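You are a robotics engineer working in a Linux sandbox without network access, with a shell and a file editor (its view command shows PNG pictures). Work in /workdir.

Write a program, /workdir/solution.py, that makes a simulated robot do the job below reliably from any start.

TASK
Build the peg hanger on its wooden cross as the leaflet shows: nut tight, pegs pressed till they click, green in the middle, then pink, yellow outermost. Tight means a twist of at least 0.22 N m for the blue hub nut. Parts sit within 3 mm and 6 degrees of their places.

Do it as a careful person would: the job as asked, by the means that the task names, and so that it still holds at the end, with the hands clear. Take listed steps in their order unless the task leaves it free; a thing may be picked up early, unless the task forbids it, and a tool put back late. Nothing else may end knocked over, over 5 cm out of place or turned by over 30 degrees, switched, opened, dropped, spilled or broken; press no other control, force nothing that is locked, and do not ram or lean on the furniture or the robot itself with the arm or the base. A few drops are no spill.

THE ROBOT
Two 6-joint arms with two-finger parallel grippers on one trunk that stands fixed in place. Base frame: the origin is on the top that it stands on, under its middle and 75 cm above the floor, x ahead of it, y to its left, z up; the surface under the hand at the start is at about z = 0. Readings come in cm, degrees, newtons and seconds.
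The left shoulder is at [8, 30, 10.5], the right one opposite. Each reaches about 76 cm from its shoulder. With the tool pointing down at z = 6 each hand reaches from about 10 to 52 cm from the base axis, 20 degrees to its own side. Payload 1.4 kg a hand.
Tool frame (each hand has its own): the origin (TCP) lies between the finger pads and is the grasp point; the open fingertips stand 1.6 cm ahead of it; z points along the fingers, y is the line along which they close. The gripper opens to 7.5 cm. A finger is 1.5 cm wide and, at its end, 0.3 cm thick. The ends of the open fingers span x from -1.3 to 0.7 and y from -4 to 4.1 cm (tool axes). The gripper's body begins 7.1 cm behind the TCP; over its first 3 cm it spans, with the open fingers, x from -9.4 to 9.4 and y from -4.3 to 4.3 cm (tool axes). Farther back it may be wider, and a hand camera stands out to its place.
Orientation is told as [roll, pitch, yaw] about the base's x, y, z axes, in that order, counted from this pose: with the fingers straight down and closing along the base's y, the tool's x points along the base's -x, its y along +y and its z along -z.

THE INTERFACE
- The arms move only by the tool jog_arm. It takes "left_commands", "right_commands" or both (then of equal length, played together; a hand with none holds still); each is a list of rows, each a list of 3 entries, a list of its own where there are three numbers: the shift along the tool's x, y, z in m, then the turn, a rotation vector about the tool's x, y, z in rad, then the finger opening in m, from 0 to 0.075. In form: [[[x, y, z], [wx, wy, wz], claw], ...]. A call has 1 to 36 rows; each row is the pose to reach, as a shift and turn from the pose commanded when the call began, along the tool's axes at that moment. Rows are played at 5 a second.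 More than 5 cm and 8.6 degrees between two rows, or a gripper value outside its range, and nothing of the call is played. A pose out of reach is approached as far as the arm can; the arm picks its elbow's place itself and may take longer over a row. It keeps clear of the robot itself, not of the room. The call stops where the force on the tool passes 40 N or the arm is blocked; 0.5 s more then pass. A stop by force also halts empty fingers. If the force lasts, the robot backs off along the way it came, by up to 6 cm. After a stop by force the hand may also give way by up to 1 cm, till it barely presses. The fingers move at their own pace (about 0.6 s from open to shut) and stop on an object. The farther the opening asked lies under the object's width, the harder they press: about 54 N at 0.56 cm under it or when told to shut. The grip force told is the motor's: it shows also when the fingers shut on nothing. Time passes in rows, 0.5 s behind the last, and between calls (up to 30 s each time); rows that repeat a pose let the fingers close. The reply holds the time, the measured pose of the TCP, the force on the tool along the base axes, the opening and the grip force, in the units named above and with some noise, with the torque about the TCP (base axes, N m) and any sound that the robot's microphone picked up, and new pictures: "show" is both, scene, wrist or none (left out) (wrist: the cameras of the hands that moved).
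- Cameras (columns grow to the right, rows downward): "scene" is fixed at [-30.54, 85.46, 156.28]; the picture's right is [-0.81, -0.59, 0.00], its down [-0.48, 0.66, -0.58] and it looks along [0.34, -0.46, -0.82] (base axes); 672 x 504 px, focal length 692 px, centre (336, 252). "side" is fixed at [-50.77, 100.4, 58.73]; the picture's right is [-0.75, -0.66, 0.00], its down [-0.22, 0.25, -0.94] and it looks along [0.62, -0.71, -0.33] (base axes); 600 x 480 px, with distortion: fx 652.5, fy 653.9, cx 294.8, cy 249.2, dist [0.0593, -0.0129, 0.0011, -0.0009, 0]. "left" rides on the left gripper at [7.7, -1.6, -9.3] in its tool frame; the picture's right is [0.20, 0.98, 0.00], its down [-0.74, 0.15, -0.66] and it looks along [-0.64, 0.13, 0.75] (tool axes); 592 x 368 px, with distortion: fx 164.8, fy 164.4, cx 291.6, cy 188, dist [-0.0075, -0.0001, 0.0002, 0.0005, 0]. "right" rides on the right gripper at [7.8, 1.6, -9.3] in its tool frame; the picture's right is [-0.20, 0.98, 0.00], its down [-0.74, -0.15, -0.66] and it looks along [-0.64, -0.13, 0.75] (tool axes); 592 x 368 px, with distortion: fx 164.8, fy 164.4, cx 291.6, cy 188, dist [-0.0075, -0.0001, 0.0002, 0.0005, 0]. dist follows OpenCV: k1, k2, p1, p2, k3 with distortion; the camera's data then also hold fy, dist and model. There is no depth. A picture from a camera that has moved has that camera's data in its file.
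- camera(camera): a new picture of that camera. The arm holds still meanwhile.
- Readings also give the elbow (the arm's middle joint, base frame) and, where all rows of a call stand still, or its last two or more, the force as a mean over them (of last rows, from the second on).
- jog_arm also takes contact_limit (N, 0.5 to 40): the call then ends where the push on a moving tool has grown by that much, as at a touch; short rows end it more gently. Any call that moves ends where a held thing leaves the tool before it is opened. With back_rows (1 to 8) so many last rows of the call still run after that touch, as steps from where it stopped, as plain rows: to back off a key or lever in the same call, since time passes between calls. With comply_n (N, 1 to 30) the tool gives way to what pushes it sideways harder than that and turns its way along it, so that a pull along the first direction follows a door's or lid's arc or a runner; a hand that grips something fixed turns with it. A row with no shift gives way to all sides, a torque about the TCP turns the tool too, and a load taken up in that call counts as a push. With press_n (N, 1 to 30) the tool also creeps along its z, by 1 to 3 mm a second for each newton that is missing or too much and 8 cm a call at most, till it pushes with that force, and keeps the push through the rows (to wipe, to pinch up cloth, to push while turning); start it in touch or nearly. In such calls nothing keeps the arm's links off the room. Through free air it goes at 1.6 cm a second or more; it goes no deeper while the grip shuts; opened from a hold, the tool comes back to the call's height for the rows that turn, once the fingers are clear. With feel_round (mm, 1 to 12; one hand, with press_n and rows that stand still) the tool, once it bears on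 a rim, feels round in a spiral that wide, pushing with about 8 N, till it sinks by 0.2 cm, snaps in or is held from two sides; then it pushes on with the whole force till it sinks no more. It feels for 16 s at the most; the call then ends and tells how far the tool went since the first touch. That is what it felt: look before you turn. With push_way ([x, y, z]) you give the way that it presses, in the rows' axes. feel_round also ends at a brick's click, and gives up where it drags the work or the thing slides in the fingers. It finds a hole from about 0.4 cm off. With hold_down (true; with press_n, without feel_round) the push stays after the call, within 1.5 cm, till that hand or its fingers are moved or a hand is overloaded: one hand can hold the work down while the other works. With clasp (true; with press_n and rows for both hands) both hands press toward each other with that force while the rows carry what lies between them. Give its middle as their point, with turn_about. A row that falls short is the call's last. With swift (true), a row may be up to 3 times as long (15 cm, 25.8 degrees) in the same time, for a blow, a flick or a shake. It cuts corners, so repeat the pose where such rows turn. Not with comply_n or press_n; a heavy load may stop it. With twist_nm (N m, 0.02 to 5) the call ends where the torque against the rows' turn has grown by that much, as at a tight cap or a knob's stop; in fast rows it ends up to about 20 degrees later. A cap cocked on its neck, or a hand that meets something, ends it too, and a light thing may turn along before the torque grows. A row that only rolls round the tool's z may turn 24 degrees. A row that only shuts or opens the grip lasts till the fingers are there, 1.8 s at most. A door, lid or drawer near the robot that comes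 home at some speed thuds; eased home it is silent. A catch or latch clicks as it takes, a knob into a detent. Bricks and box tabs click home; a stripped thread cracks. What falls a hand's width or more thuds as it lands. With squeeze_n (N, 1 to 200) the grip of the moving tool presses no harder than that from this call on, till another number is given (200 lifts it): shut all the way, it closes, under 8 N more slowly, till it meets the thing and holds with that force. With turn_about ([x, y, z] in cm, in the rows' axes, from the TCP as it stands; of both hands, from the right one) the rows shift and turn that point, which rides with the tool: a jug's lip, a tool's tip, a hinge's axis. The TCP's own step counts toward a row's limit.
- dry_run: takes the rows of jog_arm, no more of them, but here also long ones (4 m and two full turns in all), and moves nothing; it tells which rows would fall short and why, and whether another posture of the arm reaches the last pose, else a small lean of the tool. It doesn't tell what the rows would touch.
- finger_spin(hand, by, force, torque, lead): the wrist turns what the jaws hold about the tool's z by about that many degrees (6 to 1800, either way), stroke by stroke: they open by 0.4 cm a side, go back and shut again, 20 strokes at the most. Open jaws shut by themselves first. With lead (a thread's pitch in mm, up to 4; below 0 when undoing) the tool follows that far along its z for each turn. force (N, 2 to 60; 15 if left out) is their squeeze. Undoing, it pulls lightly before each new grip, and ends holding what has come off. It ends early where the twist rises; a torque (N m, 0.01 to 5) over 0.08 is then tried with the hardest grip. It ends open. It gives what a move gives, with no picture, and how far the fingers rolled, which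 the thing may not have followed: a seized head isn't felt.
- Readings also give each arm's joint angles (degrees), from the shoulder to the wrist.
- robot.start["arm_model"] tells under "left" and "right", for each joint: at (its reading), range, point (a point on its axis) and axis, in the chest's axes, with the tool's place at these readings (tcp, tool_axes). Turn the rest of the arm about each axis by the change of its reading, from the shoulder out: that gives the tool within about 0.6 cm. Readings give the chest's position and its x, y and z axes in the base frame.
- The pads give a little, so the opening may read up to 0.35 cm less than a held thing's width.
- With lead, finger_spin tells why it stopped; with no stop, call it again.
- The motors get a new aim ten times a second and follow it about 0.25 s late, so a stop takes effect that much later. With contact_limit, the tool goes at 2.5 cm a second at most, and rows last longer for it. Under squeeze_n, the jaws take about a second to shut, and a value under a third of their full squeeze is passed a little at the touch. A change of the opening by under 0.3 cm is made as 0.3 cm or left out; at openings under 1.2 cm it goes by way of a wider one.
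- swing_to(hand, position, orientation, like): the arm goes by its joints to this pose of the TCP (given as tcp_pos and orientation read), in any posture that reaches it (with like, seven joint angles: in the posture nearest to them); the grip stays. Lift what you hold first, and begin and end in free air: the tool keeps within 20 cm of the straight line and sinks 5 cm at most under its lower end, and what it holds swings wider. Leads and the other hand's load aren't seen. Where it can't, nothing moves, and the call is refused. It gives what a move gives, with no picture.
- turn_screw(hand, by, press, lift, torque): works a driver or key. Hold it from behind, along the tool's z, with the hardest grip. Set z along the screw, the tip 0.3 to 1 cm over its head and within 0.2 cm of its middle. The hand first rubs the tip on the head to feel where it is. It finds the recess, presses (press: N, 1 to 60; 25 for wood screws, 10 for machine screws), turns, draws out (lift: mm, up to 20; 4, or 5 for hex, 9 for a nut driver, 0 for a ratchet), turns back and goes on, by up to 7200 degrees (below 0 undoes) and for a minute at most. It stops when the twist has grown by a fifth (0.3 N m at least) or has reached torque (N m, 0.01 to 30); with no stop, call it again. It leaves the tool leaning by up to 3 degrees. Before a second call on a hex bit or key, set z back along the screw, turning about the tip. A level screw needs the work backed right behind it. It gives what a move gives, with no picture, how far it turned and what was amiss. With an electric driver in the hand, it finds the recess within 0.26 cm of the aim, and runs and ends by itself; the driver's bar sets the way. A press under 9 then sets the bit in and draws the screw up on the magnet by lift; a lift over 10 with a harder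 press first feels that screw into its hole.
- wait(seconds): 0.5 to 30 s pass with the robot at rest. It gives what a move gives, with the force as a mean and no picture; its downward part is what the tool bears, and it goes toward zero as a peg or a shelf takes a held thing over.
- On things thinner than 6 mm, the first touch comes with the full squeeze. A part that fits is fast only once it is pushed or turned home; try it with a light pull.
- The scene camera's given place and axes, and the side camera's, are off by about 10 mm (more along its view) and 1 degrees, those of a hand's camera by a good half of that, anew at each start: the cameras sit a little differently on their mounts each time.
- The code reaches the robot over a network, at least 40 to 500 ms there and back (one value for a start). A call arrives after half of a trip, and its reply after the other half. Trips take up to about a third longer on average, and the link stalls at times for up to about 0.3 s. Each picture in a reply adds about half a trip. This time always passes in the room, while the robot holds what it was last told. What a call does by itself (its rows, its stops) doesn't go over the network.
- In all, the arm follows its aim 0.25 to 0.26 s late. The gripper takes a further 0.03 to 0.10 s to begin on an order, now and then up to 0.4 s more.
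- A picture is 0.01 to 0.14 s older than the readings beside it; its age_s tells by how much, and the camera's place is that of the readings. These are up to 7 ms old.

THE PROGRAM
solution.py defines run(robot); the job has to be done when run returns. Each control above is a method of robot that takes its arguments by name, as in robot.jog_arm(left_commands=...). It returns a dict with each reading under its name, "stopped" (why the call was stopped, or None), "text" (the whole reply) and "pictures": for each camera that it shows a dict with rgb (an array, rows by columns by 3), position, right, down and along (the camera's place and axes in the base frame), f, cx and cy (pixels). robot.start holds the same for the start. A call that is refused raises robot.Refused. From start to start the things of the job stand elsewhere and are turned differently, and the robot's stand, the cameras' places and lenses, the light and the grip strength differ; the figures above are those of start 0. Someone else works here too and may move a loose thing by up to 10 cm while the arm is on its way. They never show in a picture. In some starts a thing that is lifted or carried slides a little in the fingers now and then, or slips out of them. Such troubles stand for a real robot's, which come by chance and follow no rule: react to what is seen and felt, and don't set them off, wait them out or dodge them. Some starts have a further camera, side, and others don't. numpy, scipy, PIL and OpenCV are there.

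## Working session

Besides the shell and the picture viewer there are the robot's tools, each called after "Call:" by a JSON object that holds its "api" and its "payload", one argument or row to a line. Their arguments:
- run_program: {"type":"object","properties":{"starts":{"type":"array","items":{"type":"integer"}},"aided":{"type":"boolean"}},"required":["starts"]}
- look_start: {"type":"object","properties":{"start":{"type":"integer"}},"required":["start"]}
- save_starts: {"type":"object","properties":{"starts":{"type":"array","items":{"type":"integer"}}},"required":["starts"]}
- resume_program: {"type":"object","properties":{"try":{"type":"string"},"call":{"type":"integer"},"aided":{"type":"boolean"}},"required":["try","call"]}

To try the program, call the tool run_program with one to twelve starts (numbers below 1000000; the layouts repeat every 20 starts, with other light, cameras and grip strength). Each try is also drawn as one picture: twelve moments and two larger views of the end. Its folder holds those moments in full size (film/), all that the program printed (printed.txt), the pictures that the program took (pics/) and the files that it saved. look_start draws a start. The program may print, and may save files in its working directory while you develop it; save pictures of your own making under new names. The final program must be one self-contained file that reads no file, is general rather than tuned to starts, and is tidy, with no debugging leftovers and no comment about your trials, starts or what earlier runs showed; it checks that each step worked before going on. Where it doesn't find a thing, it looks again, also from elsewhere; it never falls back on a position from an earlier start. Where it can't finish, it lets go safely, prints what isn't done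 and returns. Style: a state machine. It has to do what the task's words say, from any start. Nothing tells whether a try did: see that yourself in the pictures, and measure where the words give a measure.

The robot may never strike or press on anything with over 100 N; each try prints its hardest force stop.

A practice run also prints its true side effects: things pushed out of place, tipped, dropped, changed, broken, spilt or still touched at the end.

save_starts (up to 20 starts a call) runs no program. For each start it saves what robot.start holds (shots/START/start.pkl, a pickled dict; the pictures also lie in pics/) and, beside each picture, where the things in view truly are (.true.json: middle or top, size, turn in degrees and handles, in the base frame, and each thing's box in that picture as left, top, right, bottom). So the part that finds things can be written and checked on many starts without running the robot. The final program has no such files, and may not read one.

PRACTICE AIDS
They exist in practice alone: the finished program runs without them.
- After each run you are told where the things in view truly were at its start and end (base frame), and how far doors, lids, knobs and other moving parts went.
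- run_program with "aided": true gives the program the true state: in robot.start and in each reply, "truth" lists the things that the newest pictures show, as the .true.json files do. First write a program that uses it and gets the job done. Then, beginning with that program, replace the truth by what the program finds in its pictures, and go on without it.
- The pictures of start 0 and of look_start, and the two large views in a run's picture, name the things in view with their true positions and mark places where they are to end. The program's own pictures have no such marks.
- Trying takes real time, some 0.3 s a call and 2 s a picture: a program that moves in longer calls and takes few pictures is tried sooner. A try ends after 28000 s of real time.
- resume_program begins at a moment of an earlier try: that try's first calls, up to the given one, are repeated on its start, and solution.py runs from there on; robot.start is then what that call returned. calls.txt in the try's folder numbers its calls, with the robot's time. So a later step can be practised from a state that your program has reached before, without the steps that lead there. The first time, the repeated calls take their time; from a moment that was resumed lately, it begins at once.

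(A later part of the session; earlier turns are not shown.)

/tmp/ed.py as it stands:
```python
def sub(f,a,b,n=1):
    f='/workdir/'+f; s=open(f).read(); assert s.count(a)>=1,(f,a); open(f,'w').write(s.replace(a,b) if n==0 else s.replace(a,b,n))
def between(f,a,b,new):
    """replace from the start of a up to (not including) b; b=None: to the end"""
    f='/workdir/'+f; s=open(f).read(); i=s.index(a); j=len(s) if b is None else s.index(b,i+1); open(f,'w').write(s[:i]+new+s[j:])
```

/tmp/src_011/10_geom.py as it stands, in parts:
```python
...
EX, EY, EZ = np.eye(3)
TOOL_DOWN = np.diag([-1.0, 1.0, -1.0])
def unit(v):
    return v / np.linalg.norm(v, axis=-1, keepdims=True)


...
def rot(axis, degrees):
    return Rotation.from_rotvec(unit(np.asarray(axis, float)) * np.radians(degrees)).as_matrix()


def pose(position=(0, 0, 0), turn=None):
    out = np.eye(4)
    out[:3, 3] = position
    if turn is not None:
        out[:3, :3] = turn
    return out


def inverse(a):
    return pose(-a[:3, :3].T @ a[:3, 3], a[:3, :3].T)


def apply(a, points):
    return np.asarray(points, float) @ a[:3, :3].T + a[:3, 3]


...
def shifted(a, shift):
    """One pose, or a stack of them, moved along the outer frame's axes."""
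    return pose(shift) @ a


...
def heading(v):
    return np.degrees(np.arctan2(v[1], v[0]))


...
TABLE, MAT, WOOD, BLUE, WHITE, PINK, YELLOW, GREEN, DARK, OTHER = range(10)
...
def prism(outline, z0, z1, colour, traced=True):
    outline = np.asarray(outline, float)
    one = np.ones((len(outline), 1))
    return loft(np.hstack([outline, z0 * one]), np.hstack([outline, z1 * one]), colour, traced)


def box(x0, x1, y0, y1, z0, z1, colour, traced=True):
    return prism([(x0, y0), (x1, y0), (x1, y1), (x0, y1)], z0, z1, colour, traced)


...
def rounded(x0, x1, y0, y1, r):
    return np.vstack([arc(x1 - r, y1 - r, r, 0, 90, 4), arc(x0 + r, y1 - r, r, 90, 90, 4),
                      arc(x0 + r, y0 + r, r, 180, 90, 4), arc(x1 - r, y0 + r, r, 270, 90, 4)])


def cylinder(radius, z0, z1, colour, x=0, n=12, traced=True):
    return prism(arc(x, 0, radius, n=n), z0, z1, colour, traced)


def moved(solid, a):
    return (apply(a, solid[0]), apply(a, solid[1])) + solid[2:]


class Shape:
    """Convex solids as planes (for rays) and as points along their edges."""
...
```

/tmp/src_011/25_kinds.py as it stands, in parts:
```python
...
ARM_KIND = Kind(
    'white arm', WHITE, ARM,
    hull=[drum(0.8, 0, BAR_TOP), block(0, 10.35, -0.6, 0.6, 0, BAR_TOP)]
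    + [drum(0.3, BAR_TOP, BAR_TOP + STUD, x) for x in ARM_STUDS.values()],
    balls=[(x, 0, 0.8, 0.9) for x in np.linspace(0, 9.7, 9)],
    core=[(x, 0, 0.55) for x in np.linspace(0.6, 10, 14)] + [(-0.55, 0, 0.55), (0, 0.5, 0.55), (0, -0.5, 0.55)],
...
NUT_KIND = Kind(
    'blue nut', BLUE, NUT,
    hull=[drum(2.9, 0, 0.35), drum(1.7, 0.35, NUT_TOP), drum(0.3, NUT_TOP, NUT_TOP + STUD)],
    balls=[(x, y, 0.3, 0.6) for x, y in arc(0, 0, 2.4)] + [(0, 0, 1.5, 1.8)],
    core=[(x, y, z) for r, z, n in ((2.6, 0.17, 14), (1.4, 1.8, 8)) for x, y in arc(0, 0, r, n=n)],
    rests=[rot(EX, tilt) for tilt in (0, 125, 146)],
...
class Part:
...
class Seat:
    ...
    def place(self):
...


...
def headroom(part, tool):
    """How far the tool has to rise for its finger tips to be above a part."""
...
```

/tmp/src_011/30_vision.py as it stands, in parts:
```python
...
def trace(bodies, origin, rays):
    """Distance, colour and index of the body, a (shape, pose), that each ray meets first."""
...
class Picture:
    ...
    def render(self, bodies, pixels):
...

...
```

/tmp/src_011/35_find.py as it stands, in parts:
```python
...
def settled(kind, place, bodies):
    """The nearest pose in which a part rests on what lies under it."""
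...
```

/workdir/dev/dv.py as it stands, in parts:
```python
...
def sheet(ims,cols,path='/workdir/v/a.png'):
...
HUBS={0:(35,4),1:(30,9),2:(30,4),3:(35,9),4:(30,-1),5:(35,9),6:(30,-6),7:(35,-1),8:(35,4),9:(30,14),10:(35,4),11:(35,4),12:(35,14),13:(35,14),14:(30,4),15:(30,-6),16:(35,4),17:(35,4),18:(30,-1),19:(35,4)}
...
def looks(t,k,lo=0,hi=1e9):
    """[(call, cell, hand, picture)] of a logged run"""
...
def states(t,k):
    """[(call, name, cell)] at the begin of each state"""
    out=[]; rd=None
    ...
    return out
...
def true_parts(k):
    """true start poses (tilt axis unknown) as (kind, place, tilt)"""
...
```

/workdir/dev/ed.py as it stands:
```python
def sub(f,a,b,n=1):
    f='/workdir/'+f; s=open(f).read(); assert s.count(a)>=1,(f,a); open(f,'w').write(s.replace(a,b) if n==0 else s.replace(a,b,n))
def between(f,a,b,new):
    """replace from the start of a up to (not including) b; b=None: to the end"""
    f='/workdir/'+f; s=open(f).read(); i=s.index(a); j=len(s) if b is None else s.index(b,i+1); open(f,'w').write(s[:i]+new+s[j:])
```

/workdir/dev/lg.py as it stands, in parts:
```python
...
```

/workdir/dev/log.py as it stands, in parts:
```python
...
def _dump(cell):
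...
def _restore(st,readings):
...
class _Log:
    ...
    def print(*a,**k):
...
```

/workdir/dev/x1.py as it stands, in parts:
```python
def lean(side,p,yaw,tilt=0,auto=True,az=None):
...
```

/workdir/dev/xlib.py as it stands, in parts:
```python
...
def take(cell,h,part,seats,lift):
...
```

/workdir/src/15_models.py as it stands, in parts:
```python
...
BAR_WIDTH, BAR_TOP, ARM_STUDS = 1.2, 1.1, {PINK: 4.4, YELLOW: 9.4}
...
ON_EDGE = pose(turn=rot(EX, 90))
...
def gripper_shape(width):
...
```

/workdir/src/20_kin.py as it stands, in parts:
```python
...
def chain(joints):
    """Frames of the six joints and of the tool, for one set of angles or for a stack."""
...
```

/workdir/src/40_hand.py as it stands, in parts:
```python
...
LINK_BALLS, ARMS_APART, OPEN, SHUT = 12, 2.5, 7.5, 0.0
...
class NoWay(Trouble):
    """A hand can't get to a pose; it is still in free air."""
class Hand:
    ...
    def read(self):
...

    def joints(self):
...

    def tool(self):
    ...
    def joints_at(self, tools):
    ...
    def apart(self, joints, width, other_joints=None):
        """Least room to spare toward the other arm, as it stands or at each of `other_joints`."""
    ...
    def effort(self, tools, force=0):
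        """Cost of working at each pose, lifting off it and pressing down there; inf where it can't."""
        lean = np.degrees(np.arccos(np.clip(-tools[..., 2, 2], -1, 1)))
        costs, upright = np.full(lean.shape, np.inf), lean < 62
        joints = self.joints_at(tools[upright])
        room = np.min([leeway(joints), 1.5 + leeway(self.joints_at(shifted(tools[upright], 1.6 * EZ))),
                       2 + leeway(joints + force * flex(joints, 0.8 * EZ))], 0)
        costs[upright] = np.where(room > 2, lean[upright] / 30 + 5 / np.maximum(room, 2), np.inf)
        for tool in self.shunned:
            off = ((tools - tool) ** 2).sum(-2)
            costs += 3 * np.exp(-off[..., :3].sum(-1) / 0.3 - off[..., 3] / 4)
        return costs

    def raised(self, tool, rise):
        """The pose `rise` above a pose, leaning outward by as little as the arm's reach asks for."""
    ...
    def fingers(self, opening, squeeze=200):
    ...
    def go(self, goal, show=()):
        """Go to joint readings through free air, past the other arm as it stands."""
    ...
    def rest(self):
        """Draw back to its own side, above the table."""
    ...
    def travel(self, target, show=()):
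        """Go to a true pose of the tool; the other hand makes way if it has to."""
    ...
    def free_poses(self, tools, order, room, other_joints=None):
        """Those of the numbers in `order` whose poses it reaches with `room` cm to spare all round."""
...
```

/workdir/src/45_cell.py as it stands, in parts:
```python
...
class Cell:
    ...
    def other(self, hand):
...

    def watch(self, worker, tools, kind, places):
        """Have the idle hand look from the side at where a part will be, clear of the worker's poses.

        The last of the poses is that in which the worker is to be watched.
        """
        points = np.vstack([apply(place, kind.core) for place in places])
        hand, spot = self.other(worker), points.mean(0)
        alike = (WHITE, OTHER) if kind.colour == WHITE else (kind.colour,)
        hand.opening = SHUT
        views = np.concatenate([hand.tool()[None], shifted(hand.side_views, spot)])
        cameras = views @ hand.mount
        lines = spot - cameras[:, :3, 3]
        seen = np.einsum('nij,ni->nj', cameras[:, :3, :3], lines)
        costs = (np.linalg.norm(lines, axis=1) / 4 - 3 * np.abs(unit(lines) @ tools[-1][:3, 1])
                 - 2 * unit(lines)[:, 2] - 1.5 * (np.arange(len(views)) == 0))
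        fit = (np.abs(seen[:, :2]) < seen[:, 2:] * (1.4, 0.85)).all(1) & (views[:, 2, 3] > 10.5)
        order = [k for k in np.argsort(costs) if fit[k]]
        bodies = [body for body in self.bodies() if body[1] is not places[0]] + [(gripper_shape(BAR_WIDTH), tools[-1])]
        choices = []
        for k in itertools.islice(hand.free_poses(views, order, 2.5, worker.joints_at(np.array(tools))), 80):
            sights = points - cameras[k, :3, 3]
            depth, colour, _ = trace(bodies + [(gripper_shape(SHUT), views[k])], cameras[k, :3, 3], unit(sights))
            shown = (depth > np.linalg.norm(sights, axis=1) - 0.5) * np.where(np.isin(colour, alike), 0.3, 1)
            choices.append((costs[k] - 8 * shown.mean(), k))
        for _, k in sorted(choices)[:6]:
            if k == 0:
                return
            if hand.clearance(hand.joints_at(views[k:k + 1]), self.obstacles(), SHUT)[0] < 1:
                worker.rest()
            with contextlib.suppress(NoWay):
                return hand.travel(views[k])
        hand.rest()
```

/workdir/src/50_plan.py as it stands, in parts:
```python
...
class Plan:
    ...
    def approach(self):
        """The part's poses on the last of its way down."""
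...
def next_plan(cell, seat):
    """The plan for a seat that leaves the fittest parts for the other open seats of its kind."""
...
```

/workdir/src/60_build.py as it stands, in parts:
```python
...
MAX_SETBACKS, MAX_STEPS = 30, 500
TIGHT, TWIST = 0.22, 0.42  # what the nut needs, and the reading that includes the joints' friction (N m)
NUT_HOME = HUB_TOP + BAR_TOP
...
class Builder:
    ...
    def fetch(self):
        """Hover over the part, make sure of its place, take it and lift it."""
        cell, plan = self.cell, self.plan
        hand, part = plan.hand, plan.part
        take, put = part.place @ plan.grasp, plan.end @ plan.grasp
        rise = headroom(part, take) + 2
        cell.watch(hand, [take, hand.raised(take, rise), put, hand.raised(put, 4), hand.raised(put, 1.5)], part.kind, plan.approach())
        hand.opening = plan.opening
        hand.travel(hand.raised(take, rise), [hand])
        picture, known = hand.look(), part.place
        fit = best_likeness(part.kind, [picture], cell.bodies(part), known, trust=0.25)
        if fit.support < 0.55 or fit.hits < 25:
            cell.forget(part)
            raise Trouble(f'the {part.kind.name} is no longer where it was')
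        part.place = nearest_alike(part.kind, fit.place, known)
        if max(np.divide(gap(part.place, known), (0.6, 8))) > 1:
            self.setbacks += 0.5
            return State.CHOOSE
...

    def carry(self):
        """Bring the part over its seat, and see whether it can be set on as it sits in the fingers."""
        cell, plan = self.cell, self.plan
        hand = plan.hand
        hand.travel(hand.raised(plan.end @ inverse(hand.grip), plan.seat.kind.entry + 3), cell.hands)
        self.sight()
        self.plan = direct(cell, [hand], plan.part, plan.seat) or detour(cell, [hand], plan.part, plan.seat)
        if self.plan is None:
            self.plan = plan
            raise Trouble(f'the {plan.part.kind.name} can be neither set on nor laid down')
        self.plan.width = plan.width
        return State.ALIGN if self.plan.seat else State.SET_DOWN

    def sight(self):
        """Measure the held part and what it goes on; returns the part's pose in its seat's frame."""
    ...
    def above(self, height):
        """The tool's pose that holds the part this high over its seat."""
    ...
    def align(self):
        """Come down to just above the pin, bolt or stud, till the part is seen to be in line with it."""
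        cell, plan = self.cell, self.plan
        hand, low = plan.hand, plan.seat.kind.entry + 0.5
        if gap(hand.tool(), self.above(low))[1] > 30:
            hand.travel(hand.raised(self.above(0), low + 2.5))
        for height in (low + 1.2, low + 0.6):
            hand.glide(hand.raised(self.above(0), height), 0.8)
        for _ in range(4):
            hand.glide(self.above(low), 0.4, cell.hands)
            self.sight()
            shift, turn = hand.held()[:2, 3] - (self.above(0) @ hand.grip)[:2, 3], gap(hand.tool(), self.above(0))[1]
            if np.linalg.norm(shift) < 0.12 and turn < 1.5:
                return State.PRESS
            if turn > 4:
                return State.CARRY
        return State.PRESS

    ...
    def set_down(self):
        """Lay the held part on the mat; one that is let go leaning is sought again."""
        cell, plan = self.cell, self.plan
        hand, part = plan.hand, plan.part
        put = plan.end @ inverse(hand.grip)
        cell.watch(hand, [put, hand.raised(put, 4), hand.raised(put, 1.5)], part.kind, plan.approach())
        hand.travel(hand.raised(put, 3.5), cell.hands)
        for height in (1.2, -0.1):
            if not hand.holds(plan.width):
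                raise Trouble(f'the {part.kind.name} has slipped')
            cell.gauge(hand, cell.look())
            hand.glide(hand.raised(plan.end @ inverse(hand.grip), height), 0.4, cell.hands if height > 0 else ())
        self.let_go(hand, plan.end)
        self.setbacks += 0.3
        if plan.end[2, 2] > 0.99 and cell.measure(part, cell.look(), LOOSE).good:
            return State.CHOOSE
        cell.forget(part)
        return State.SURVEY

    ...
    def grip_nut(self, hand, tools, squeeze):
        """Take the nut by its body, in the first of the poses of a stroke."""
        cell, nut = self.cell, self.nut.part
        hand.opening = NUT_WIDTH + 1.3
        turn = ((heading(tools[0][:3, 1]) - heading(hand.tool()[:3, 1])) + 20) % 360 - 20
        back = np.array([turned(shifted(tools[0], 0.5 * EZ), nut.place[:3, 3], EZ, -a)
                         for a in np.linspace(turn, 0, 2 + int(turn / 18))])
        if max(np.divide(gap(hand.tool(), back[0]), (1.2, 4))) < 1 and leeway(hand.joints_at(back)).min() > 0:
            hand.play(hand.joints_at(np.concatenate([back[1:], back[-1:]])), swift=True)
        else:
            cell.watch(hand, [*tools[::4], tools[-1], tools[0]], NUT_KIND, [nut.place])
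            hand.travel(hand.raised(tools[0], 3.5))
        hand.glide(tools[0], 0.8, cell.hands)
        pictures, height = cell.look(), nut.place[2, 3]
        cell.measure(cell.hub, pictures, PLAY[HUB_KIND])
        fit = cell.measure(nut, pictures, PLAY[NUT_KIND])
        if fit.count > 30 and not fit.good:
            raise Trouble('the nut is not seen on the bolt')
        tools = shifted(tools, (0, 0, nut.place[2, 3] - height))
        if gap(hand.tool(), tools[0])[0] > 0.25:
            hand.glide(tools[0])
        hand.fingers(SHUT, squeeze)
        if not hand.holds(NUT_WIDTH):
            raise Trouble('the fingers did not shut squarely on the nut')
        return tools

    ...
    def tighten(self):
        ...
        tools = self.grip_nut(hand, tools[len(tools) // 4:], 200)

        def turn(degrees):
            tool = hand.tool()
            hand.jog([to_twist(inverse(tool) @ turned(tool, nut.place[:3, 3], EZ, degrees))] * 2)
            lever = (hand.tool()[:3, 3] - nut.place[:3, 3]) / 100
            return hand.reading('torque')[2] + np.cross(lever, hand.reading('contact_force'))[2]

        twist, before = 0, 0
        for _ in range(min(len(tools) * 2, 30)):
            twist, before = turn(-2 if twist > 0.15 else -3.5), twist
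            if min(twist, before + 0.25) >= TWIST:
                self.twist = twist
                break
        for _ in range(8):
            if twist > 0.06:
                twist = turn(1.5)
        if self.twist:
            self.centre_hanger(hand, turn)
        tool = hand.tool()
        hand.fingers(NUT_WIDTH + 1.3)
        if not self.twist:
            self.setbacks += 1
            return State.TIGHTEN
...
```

```bash
cd /workdir && export OMP_NUM_THREADS=1 && cat > /tmp/e.py <<'EOF'
exec(open('/workdir/dev/ed.py').read())
between('src/45_cell.py',"    def watch(",None,'''    def watch(self, worker, tools, kind, places):
        """Have the idle hand look from the side at where a part will be, clear of the worker's poses.

        The last of the poses is that in which the worker is to be watched.
        """
        points = np.vstack([apply(place, kind.core) for place in places])
        hand, spot = self.other(worker), points.mean(0)
        alike = (WHITE, OTHER) if kind.colour == WHITE else (kind.colour,)
        hand.opening = SHUT
        views = np.concatenate([hand.tool()[None], shifted(hand.side_views, spot)])
        cameras = views @ hand.mount
        lines = spot - cameras[:, :3, 3]
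        seen = np.einsum('nij,ni->nj', cameras[:, :3, :3], lines)
        costs = (np.linalg.norm(lines, axis=1) / 4 - 3 * np.abs(unit(lines) @ tools[-1][:3, 1])
                 - 2 * unit(lines)[:, 2] - 1.5 * (np.arange(len(views)) == 0))
        fit = (np.abs(seen[:, :2]) < seen[:, 2:] * (1.4, 0.85)).all(1) & (views[:, 2, 3] > 10.5)
        order = [k for k in np.argsort(costs) if fit[k]]
        bodies = [body for body in self.bodies() if body[1] is not places[0]] + [(gripper_shape(BAR_WIDTH), tools[-1])]
        choices = []
        for k in itertools.islice(hand.free_poses(views, order, 2, worker.joints_at(np.array([worker.tool(), *tools]))), 80):
            sights = points - cameras[k, :3, 3]
            depth, colour, _ = trace(bodies + [(gripper_shape(SHUT), views[k])], cameras[k, :3, 3], unit(sights))
            shown = (depth > np.linalg.norm(sights, axis=1) - 0.5) * np.where(np.isin(colour, alike), 0.3, 1)
            choices.append((costs[k] - 8 * shown.mean(), k))
        for _, k in sorted(choices)[:6]:
            with contextlib.suppress(NoWay):
                return hand.go(hand.calibration.joints(views[k]), self.hands) if k else None
        hand.rest()
''')
sub('src/60_build.py',"""        take, put = part.place @ plan.grasp, plan.end @ plan.grasp
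        rise = headroom(part, take) + 2
        cell.watch(hand, [take, hand.raised(take, rise), put, hand.raised(put, 4), hand.raised(put, 1.5)], part.kind, plan.approach())
        hand.opening = plan.opening
        hand.travel(hand.raised(take, rise), [hand])
""","""        take, hand.opening = part.place @ plan.grasp, plan.opening
        if hand.apart(hand.joints_at(take[None]), hand.opening)[0] < 1:
            cell.other(hand).rest()
        hand.travel(hand.raised(take, headroom(part, take) + 2), [hand])
""")
sub('src/60_build.py',"""    def carry(self):
        \"\"\"Bring the part over its seat, and see whether it can be set on as it sits in the fingers.\"\"\"
        cell, plan = self.cell, self.plan
        hand = plan.hand
        hand.travel(hand.raised(plan.end @ inverse(hand.grip), plan.seat.kind.entry + 3), cell.hands)
        self.sight()
""","""    def bring(self):
        \"\"\"Take the held part to above where it is to go, and the other hand to where it sees that.\"\"\"
        plan = self.plan
        hand, put = plan.hand, plan.end @ inverse(plan.hand.grip)
        hand.travel(hand.raised(put, plan.part.kind.entry + 3))
        self.cell.watch(hand, [put, hand.raised(put, 1.5)], plan.part.kind, plan.approach())

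    def carry(self):
        \"\"\"Bring the part over its seat, and see whether it can be set on as it sits in the fingers.\"\"\"
        cell, plan = self.cell, self.plan
        hand = plan.hand
        self.bring()
        self.sight()
""")
sub('src/60_build.py',"""            hand.travel(hand.raised(self.above(0), low + 2.5))
""","""            self.bring()
""")
sub('src/60_build.py',"""        put = plan.end @ inverse(hand.grip)
        cell.watch(hand, [put, hand.raised(put, 4), hand.raised(put, 1.5)], part.kind, plan.approach())
        hand.travel(hand.raised(put, 3.5), cell.hands)
""","""        self.bring()
""")
sub('src/60_build.py',"""            cell.watch(hand, [*tools[::4], tools[-1], tools[0]], NUT_KIND, [nut.place])
            hand.travel(hand.raised(tools[0], 3.5))
""","""            hand.travel(hand.raised(tools[0], 3.5))
            cell.watch(hand, [*tools[::4], tools[-1], tools[0]], NUT_KIND, [nut.place])
""")
sub('src/60_build.py',"""        twist, before = 0, 0
        for _ in range(min(len(tools) * 2, 30)):
            twist, before = turn(-2 if twist > 0.15 else -3.5), twist
            if min(twist, before + 0.25) >= TWIST:
                self.twist = twist
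                break
        for _ in range(8):
""","""        twists = [0, 0]
        for _ in range(min(len(tools) * 2, 40)):
            twists.append(turn(-1.5 if twists[-1] > TWIST else -2 if twists[-1] > 0.15 else -3.5))
            if min(twists[-3:]) >= TWIST or min(twists[-2:]) >= TWIST + 0.2:
                self.twist = twists[-1]
                break
        twist = twists[-1]
        for _ in range(12):
""")
sub('src/60_build.py',"TIGHT, TWIST = 0.22, 0.42  # what the nut needs, and the reading that includes the joints' friction (N m)",
 "TWIST = 0.4  # N m, as read: the 0.22 that the nut needs, the joints' friction and a margin")
sub('src/40_hand.py',"""        costs[upright] = np.where(room > 2, lean[upright] / 30 + 5 / np.maximum(room, 2), np.inf)
""","""        stretch = (65 - joints[:, 2]).clip(0) / 25
        costs[upright] = np.where(room > 2, lean[upright] / 30 + 5 / np.maximum(room, 2) + stretch, np.inf)
""")
EOF
python /tmp/e.py; sed -n '/^FETCH n=149/,/^FETCH n=161/p' runs/011_start9/trace.txt | cut -c1-200; python dev/t14.py 11 9 149 152 2 left
```

```text
FETCH n=149 t=350 cpu=107 left blue nut cost 1.4 seat grasp [0.19 0.   2.39] lean 8/12 open 5.6 end [-0.06 -0.01 10.51]
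FETCH: the blue nut is no longer where it was
RECOVER n=151 t=359 cpu=107 
SURVEY n=152 t=361 cpu=107 
      hub [-0.05  0.02  5.92] y-0.0 t0.0 | off [-0.05  0.02  0.02] y-89.0 t0 
      white arm [-0.1  -7.09  9.36] y-91.2 t0.0 | off [0.   0.01 0.06] y-91.0 t0 seat [-0.04  0.05  0.04] [-0.   0.  -1.2]
      white arm [7.15 0.05 9.34] y-0.2 t0.3 | off [0.05 0.05 0.04] y-1.0 t0 seat [0.05 0.05 0.04] [ 0.1  0.3 -0.2]
      white arm [-7.26  0.09  9.32] y178.3 t0.2 | off [-0.06 -0.01  0.02] y178.0 t0 seat [0.06 0.07 0.02] [ 0.   0.1 -1.7]
      white arm [-0.    7.12  9.34] y88.6 t0.2 | off [-0.    0.02  0.04] y88.0 t0 seat [-0.06  0.07  0.04] [ 0.1  0.2 -1.4]
      blue nut [-13.03  18.09   2.26] y43.5 t6.8 | off [-0.13 -0.11 -0.04] y171.0 t0 
CHOOSE n=161 t=399 cpu=115 
FETCH n=161 t=399 cpu=116 left blue nut cost 3.0 seat grasp [0.49 0.41 2.21] lean 31/36 open 5.6 end [-0.05  0.02 10.52]
```

View /workdir/v/a.png

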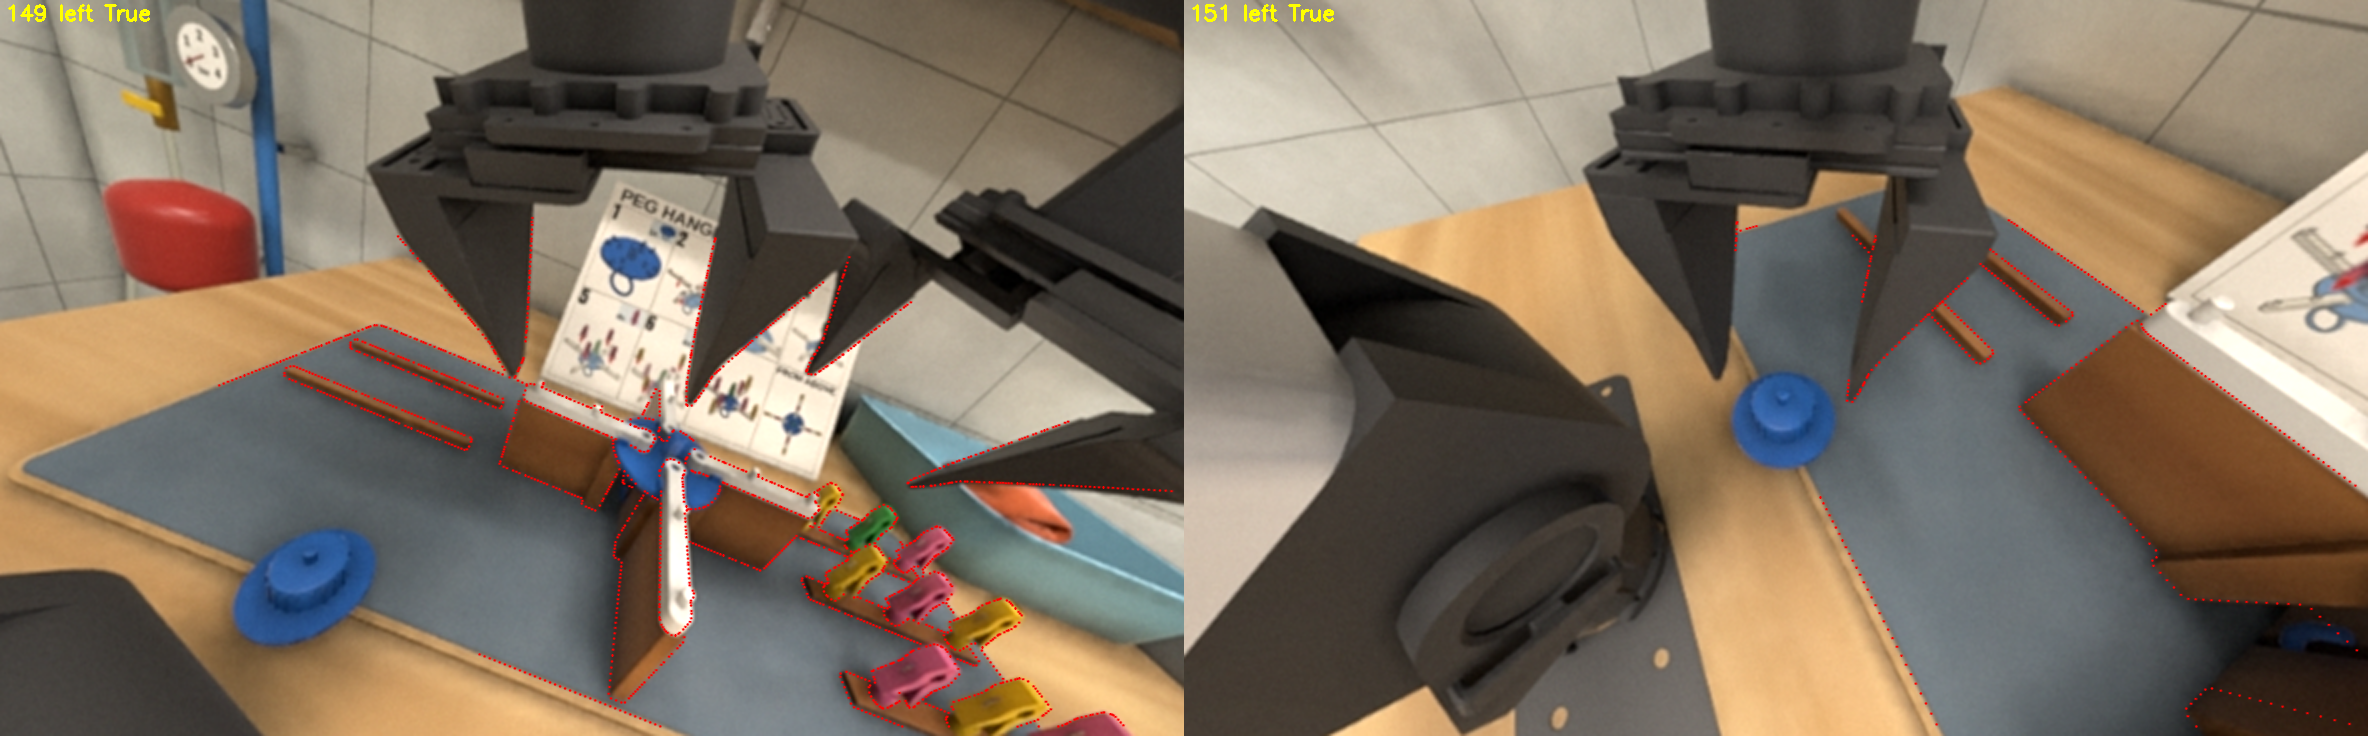

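```bash
cd /workdir && export OMP_NUM_THREADS=1 && cat > dev/t23.py <<'EOF'
exec(open('/workdir/dev/dv.py').read())
def over(p,cell):
    im=(p.rgb[...,::-1]*1.5).clip(0,255).astype(np.uint8).copy()
    g=np.stack(np.meshgrid(*(np.arange(0.0,n) for n in p.size)),-1); tot=0
    for h in cell.hands:
        for i,b in enumerate(h.bodies()[1:]):
            d,_,_=p.render([b],g.reshape(-1,2)); m=np.isfinite(d).reshape(g.shape[:2]).astype(np.uint8); tot+=m.mean()
            cs,_=cv2.findContours(m,cv2.RETR_LIST,cv2.CHAIN_APPROX_NONE); cv2.drawContours(im,cs,-1,[(0,0,255),(0,255,0),(255,100,0),(0,255,255)][i],1)
    return (np.ascontiguousarray(im[::-1,::-1]) if p.size[1]==368 else im)
ims=[]
for t,k,ns in ((11,9,(151,108,121,163,386)),(11,6,(74,307,352))):
    L=looks(t,k,min(ns),max(ns)+3)
    for n0 in ns:
        c=[x for x in L if n0<=x[0]<=n0+3][:1]
        for n,cell,h,p in c: ims.append(over(p,cell))
n,cell,h,p=looks(11,9,8,12)[0]
sheet(ims[:9],3)
EOF
python dev/t23.py
```

```text
(no output)
```

View /workdir/v/a.png

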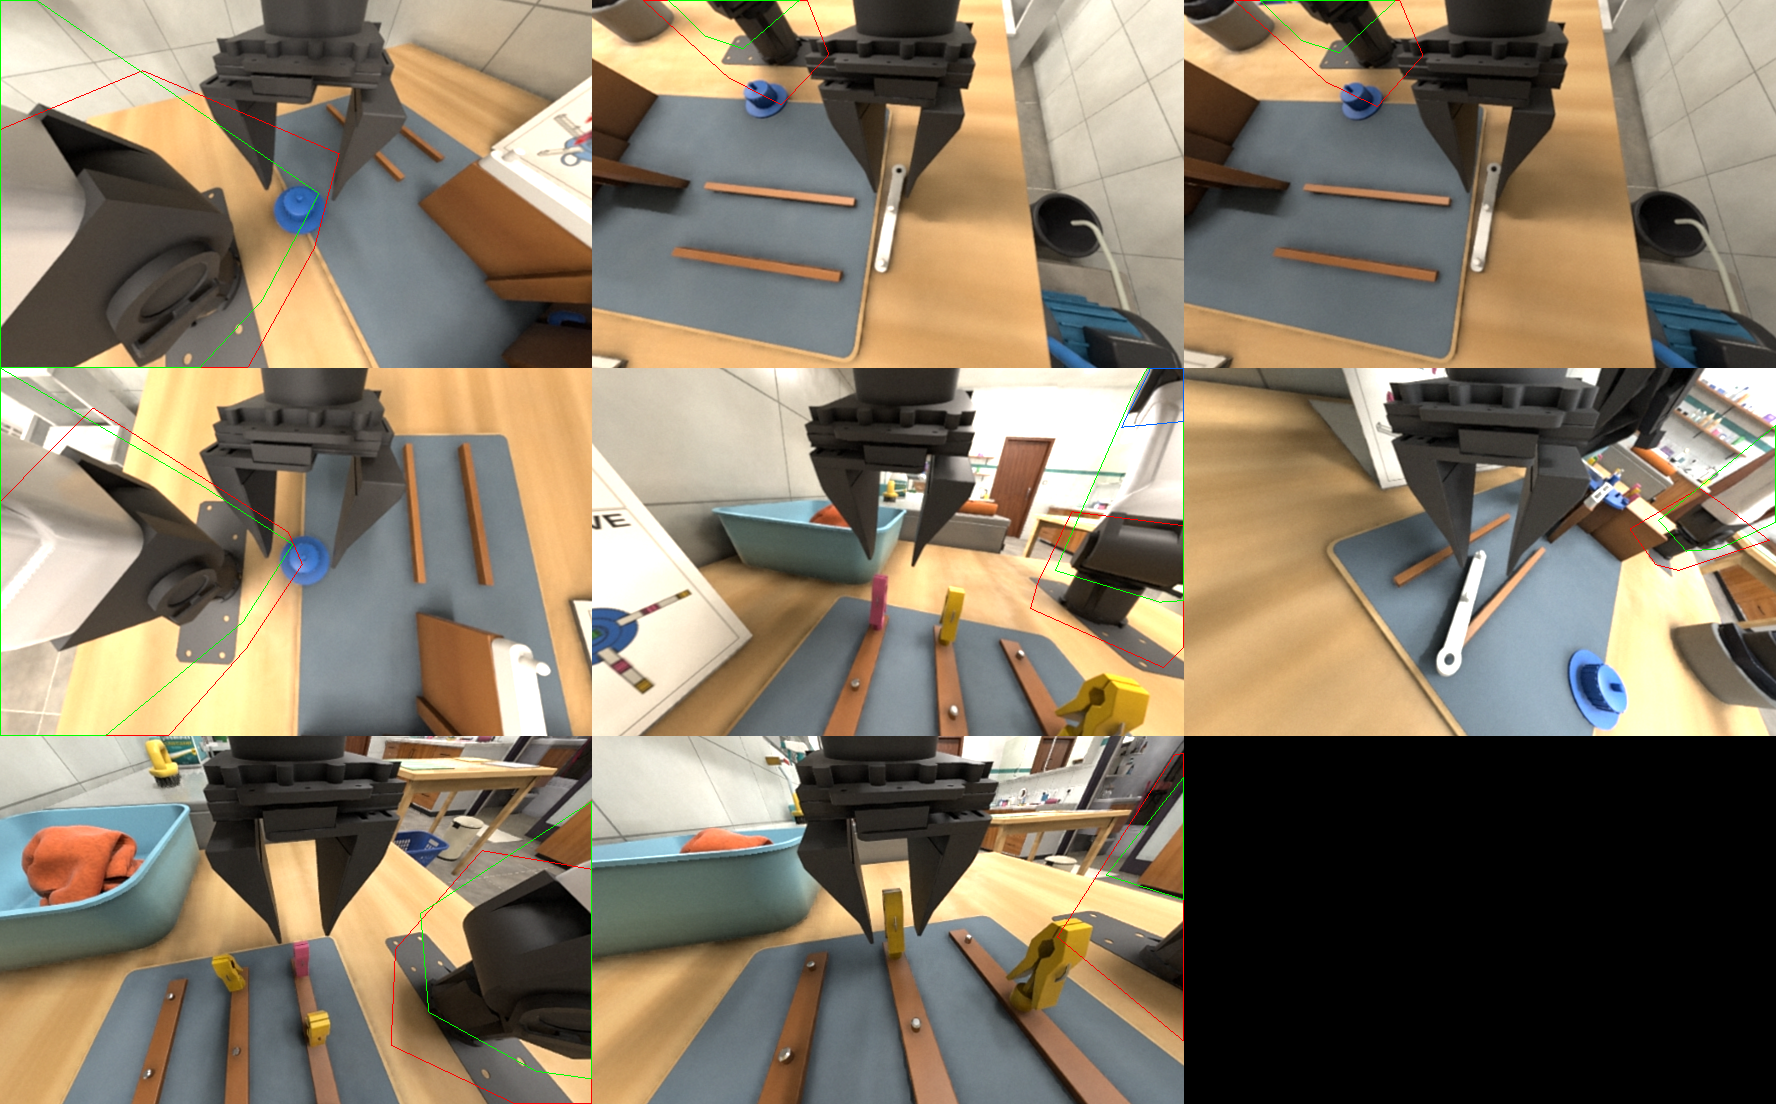

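```bash
cd /workdir && export OMP_NUM_THREADS=1 && cat > /tmp/e.py <<'EOF'
exec(open('/workdir/dev/ed.py').read())
between('src/15_models.py',"LINKS = [","\n\n@functools",'''LINKS = [Shape([solid]) for solid in (
    cylinder(3.9, -11, 0, OTHER, traced=False),
    moved(prism(rounded(-3.1, 3.1, -3.1, 30, 3), -3.6, 3.6, OTHER, False), ON_EDGE),
    box(-10, 4, -4, 4, -4, 28, OTHER, False), box(-4, 4, -4, 4, -4, 11, OTHER, False))]
''')
EOF
python /tmp/e.py; python dev/t23.py
```

```text
(no output)
```

View /workdir/v/a.png

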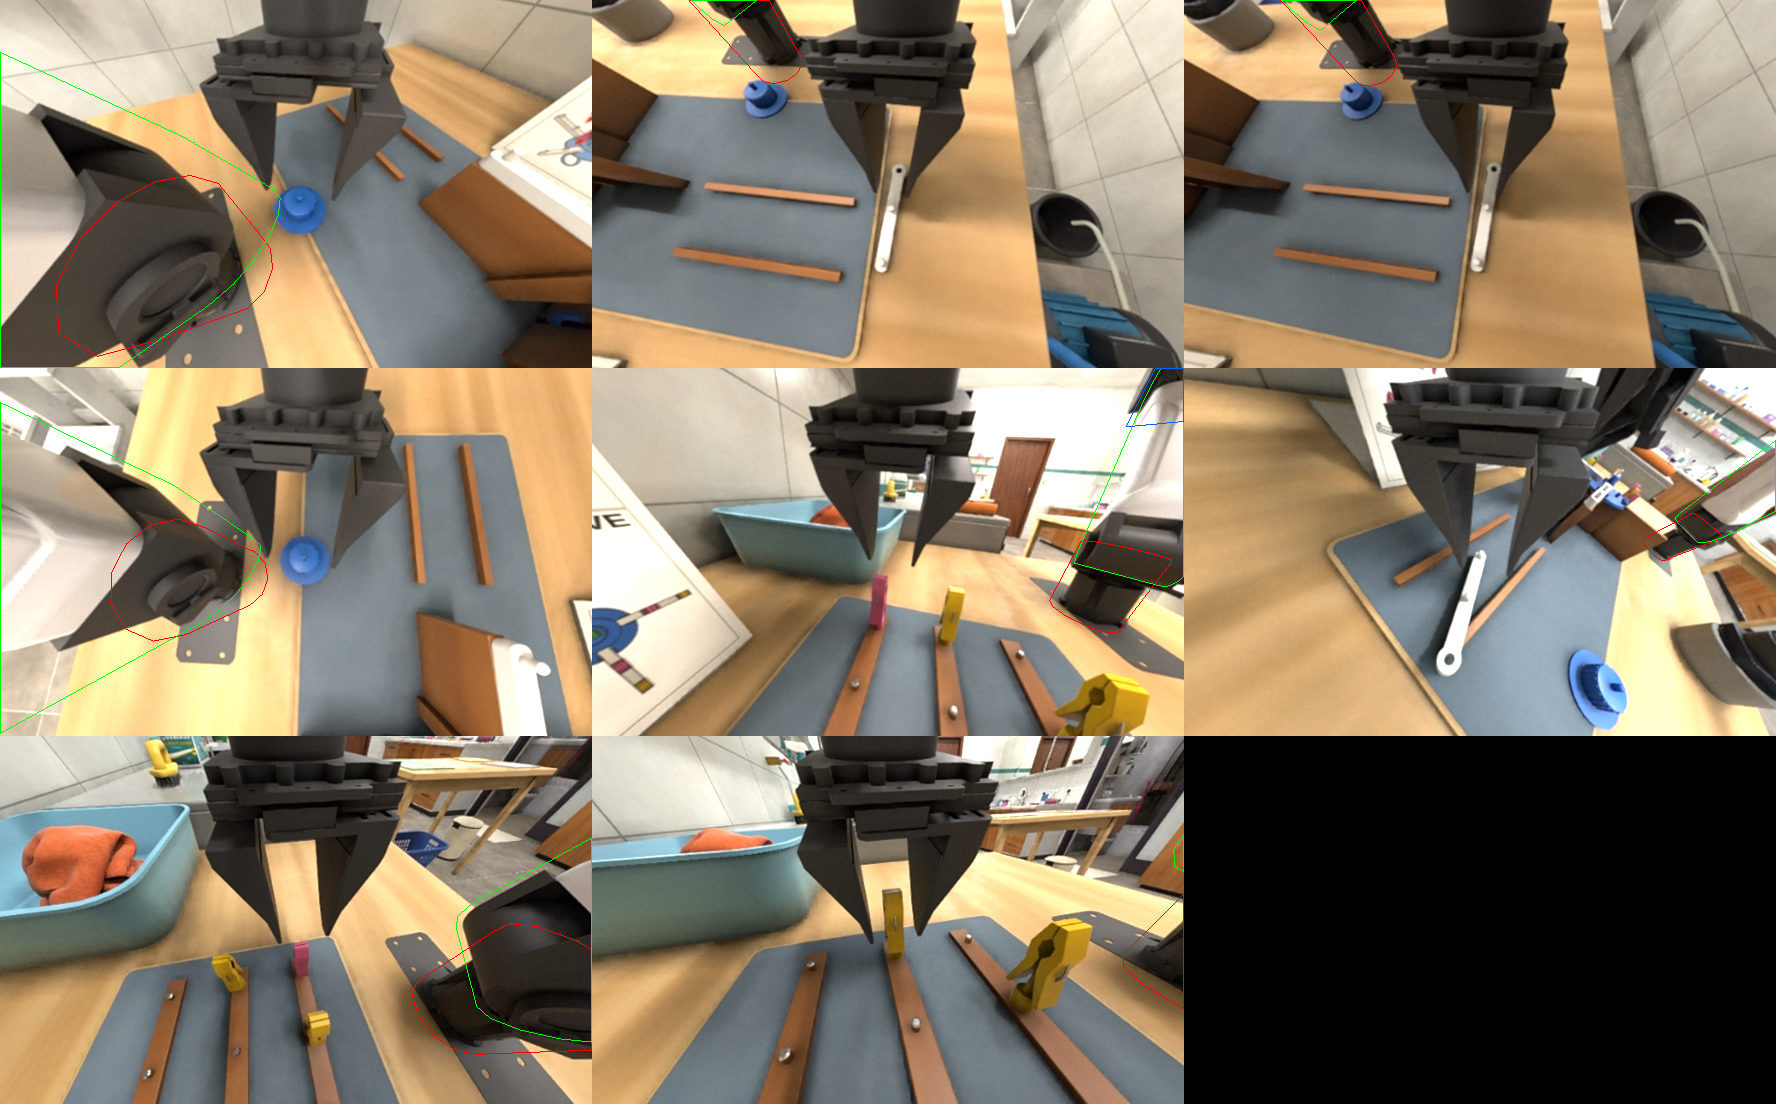

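```bash
cd /workdir && export OMP_NUM_THREADS=1 && cat > dev/t24.py <<'EOF'
"""t24.py LAYOUTS: plan a whole build with ideal moves"""
exec(open('/workdir/dev/dv.py').read())
import time,copy
def setq(h,q):
    T=h.shoulder@chain(q)[-1]; rd=h.cell.readings
    rd[h.side+'_tcp_pos']=T[:3,3]; rd[h.side+'_orientation']=Rotation.from_matrix(T[:3,:3]@TOOL_DOWN).as_euler('xyz',degrees=True); rd[h.side+'_width']=h.opening if not h.part else 1.3
def fake_play(h,path,show=(),**o):
    if np.isnan(path).any(): raise NoWay('nan')
    setq(h,path[-1]); EV.append(h.side[0].upper() if np.abs(path[-1]-h.home).max()<1 else h.side[0])
Hand.play=fake_play
base=[s for s in states(11,0) if s[1]=='choose'][0][2]
for k in map(int,sys.argv[1:]):
    cell=_restore(_dump(base),dict(base.readings)); t0=time.time()
    cell.parts=[cell.hub]+[Part(kind,P) for kind,P,t in true_parts(k)]; cell.hub.place=pose()
    for p in cell.parts[1:]:
        if p.kind in(ARM_KIND,NUT_KIND): p.place=settled(p.kind,shifted(p.place,0.5*EZ),cell.bodies(p))
    for h in cell.hands:
        h.calibration.origin=pose((-HUBS[k][0],-HUBS[k][1],0))@h.shoulder; h.calibration.state=np.zeros(24); h.bias=np.eye(4); setq(h,h.home)
    b=Builder.__new__(Builder); b.cell=cell; out=[]
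    for seat in cell.seats:
        for _ in range(4):
            EV=[]
            try:
                b.plan=plan=next_plan(cell,seat); hand,part=plan.hand,plan.part
                take,hand.opening=part.place@plan.grasp,plan.opening
                if hand.apart(hand.joints_at(take[None]), hand.opening)[0] < 1: cell.other(hand).rest()
                hand.travel(hand.raised(take,headroom(part,take)+2))
                hand.part,hand.grip=part,inverse(plan.grasp); hand.opening=SHUT; setq(hand,hand.joints_at(hand.raised(take,3.5)))
                b.bring(); o=cell.other(hand); d=plan.end[:3,3]-(o.tool()@o.mount)[:3,3]
                part.place=plan.end if plan.end[2,2]>.99 else settled(part.kind,plan.end@pose(turn=plan.end[:3,:3].T@rot(EZ,heading(plan.end[:,0]))),cell.bodies()); hand.part=None; hand.opening=plan.width+1.1
                put=plan.end@plan.grasp; setq(hand,hand.joints_at(hand.raised(put,max(headroom(part,put)+1.5,3))))
                out.append('%s%s%.1f/%s/%d'%(part.kind.name[0],'' if plan.seat else 'D',plan.cost,''.join(EV),np.linalg.norm(d)))
                if plan.seat: seat.part=part; break
            except Trouble as e:
                out.append('!!'+str(e)); 
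                for h in cell.hands: h.part=None; setq(h,h.home)
    print(k,HUBS[k],' '.join(out),'%.0fs'%(time.time()-t0),flush=True)
EOF
(python dev/t24.py 0 1 2 3 4 5 6 7 8 9 > /tmp/a.txt 2>&1 &) ; python dev/t24.py 10 11 12 13 14 15 16 17 18 19 > /tmp/b.txt 2>&1; sleep 20; cat /tmp/a.txt /tmp/b.txt
```

```text
0 (35, 4) w1.5/llr/25 w3.4/llr/22 w3.5/lRlr/29 w1.0/llr/25 b1.3/lRlr/20 g2.3/rLrl/21 p2.0/Rllr/29 p3.1/rLrl/21 p1.7/rrl/25 p2.0/rrl/21 y5.3/rrl/21 y2.8/Rllr/25 y1.5/rrl/25 y1.4/rrl/21 31s
1 (30, 9) w0.8/llr/25 w0.8/llr/25 w3.0/lRlr/29 w1.0/llr/25 b0.9/lRlr/20 g2.9/Rllr/21 p1.4/Rllr/29 p2.6/Rllr/21 p1.6/rrl/25 p2.0/rrl/21 y2.3/Rllr/29 y2.3/Rllr/25 y1.3/rrl/25 y2.1/rrl/25 27s
2 (30, 4) w1.1/llr/25 w0.9/llr/26 w1.4/lRlr/29 w1.0/llr/26 b0.9/llr/20 g2.8/rLrl/21 p1.8/Rllr/29 p2.3/rLrl/21 p1.4/rrl/25 p1.4/rrl/21 y4.1/rrl/21 y2.5/Rllr/25 y1.2/rrl/25 y1.3/rrl/21 30s
3 (35, 9) w1.6/llr/29 w0.9/llr/25 w2.2/lRlr/28 w0.9/llr/26 b1.1/llr/20 g3.2/rLrl/21 p1.6/Rllr/29 p3.0/Rllr/21 p1.9/rrl/25 p2.4/rrl/21 y3.7/Rllr/29 y3.3/Rllr/25 y1.7/rrl/25 y1.9/rrl/25 27s
4 (30, -1) w1.4/llr/25 wD19.8/llr/26 w2.5/lRlr/22 w1.5/lRlr/29 w2.6/llr/21 b1.3/lRlr/20 g1.7/rLrl/25 p1.9/rLrl/29 p1.9/rLrl/25 p1.2/rrl/25 p1.4/rrl/21 y3.0/rrl/29 y3.1/Rllr/22 y1.0/rrl/29 y1.0/rrl/21 38s
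10 (35, 4) w1.7/llr/25 w3.6/llr/22 w2.9/lRlr/29 w1.1/llr/25 b1.3/lRlr/20 g2.3/rLrl/21 p2.0/Rllr/29 p3.1/rLrl/21 p1.7/rrl/25 p2.0/rrl/21 y5.3/rrl/21 y2.8/Rllr/25 y1.5/rrl/25 y1.4/rrl/21 29s
11 (35, 4) w2.4/llr/25 w0.9/llr/26 wD5.7/lRlr/26 w2.5/Lrrl/25 w3.8/lRlr/26 b1.4/llr/20 g4.3/Rllr/21 p2.0/Rllr/29 p3.1/rLrl/21 p1.7/rrl/25 p2.0/rrl/21 y5.1/rrl/21 y2.8/Rllr/25 y1.5/rrl/25 y1.4/rrl/21 37s
12 (35, 14) w0.9/llr/24 w0.6/llr/24 w1.2/lRlr/33 w1.0/llr/26 b0.8/llr/20 g2.9/Rllr/21 p2.2/Rllr/29 p1.2/Rllr/25 p2.5/rLrl/21 p2.1/Rllr/21 y2.3/Rllr/29 y2.7/Rllr/25 y1.9/rrl/25 y2.8/Rllr/21 22s
13 (35, 14) w1.3/llr/24 w0.7/llr/25 w1.1/lRlr/33 w0.8/llr/26 b1.0/llr/20 g2.9/Rllr/21 p2.2/Rllr/29 p1.2/Rllr/25 p2.5/rLrl/21 p2.1/Rllr/21 y2.3/Rllr/29 y2.7/Rllr/25 y1.9/rrl/25 y2.8/Rllr/21 23s
Traceback (most recent call last):
  File "/workdir/dev/t24.py", line 24, in <module>
    b.plan=plan=next_plan(cell,seat); hand,part=plan.hand,plan.part
                ~~~~~~~~~^^^^^^^^^^^
  File "/workdir/src/50_plan.py", line 97, in next_plan
    plans = {(s, part): direct(cell, cell.hands, part, s) for s in seats[:len(parts)] for part in parts}
                        ~~~~~~^^^^^^^^^^^^^^^^^^^^^^^^^^^
  File "/workdir/src/50_plan.py", line 58, in direct
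    ends = seat.place() @ np.array([pose(turn=rot(EZ, yaw)) for yaw in part.kind.yaws])
           ~~~~~~~~~~^^
  File "/workdir/src/25_kinds.py", line 115, in place
    return self.parent.part.place @ self.local
           ^^^^^^^^^^^^^^^^^^^^^^
AttributeError: 'NoneType' object has no attribute 'place'
```

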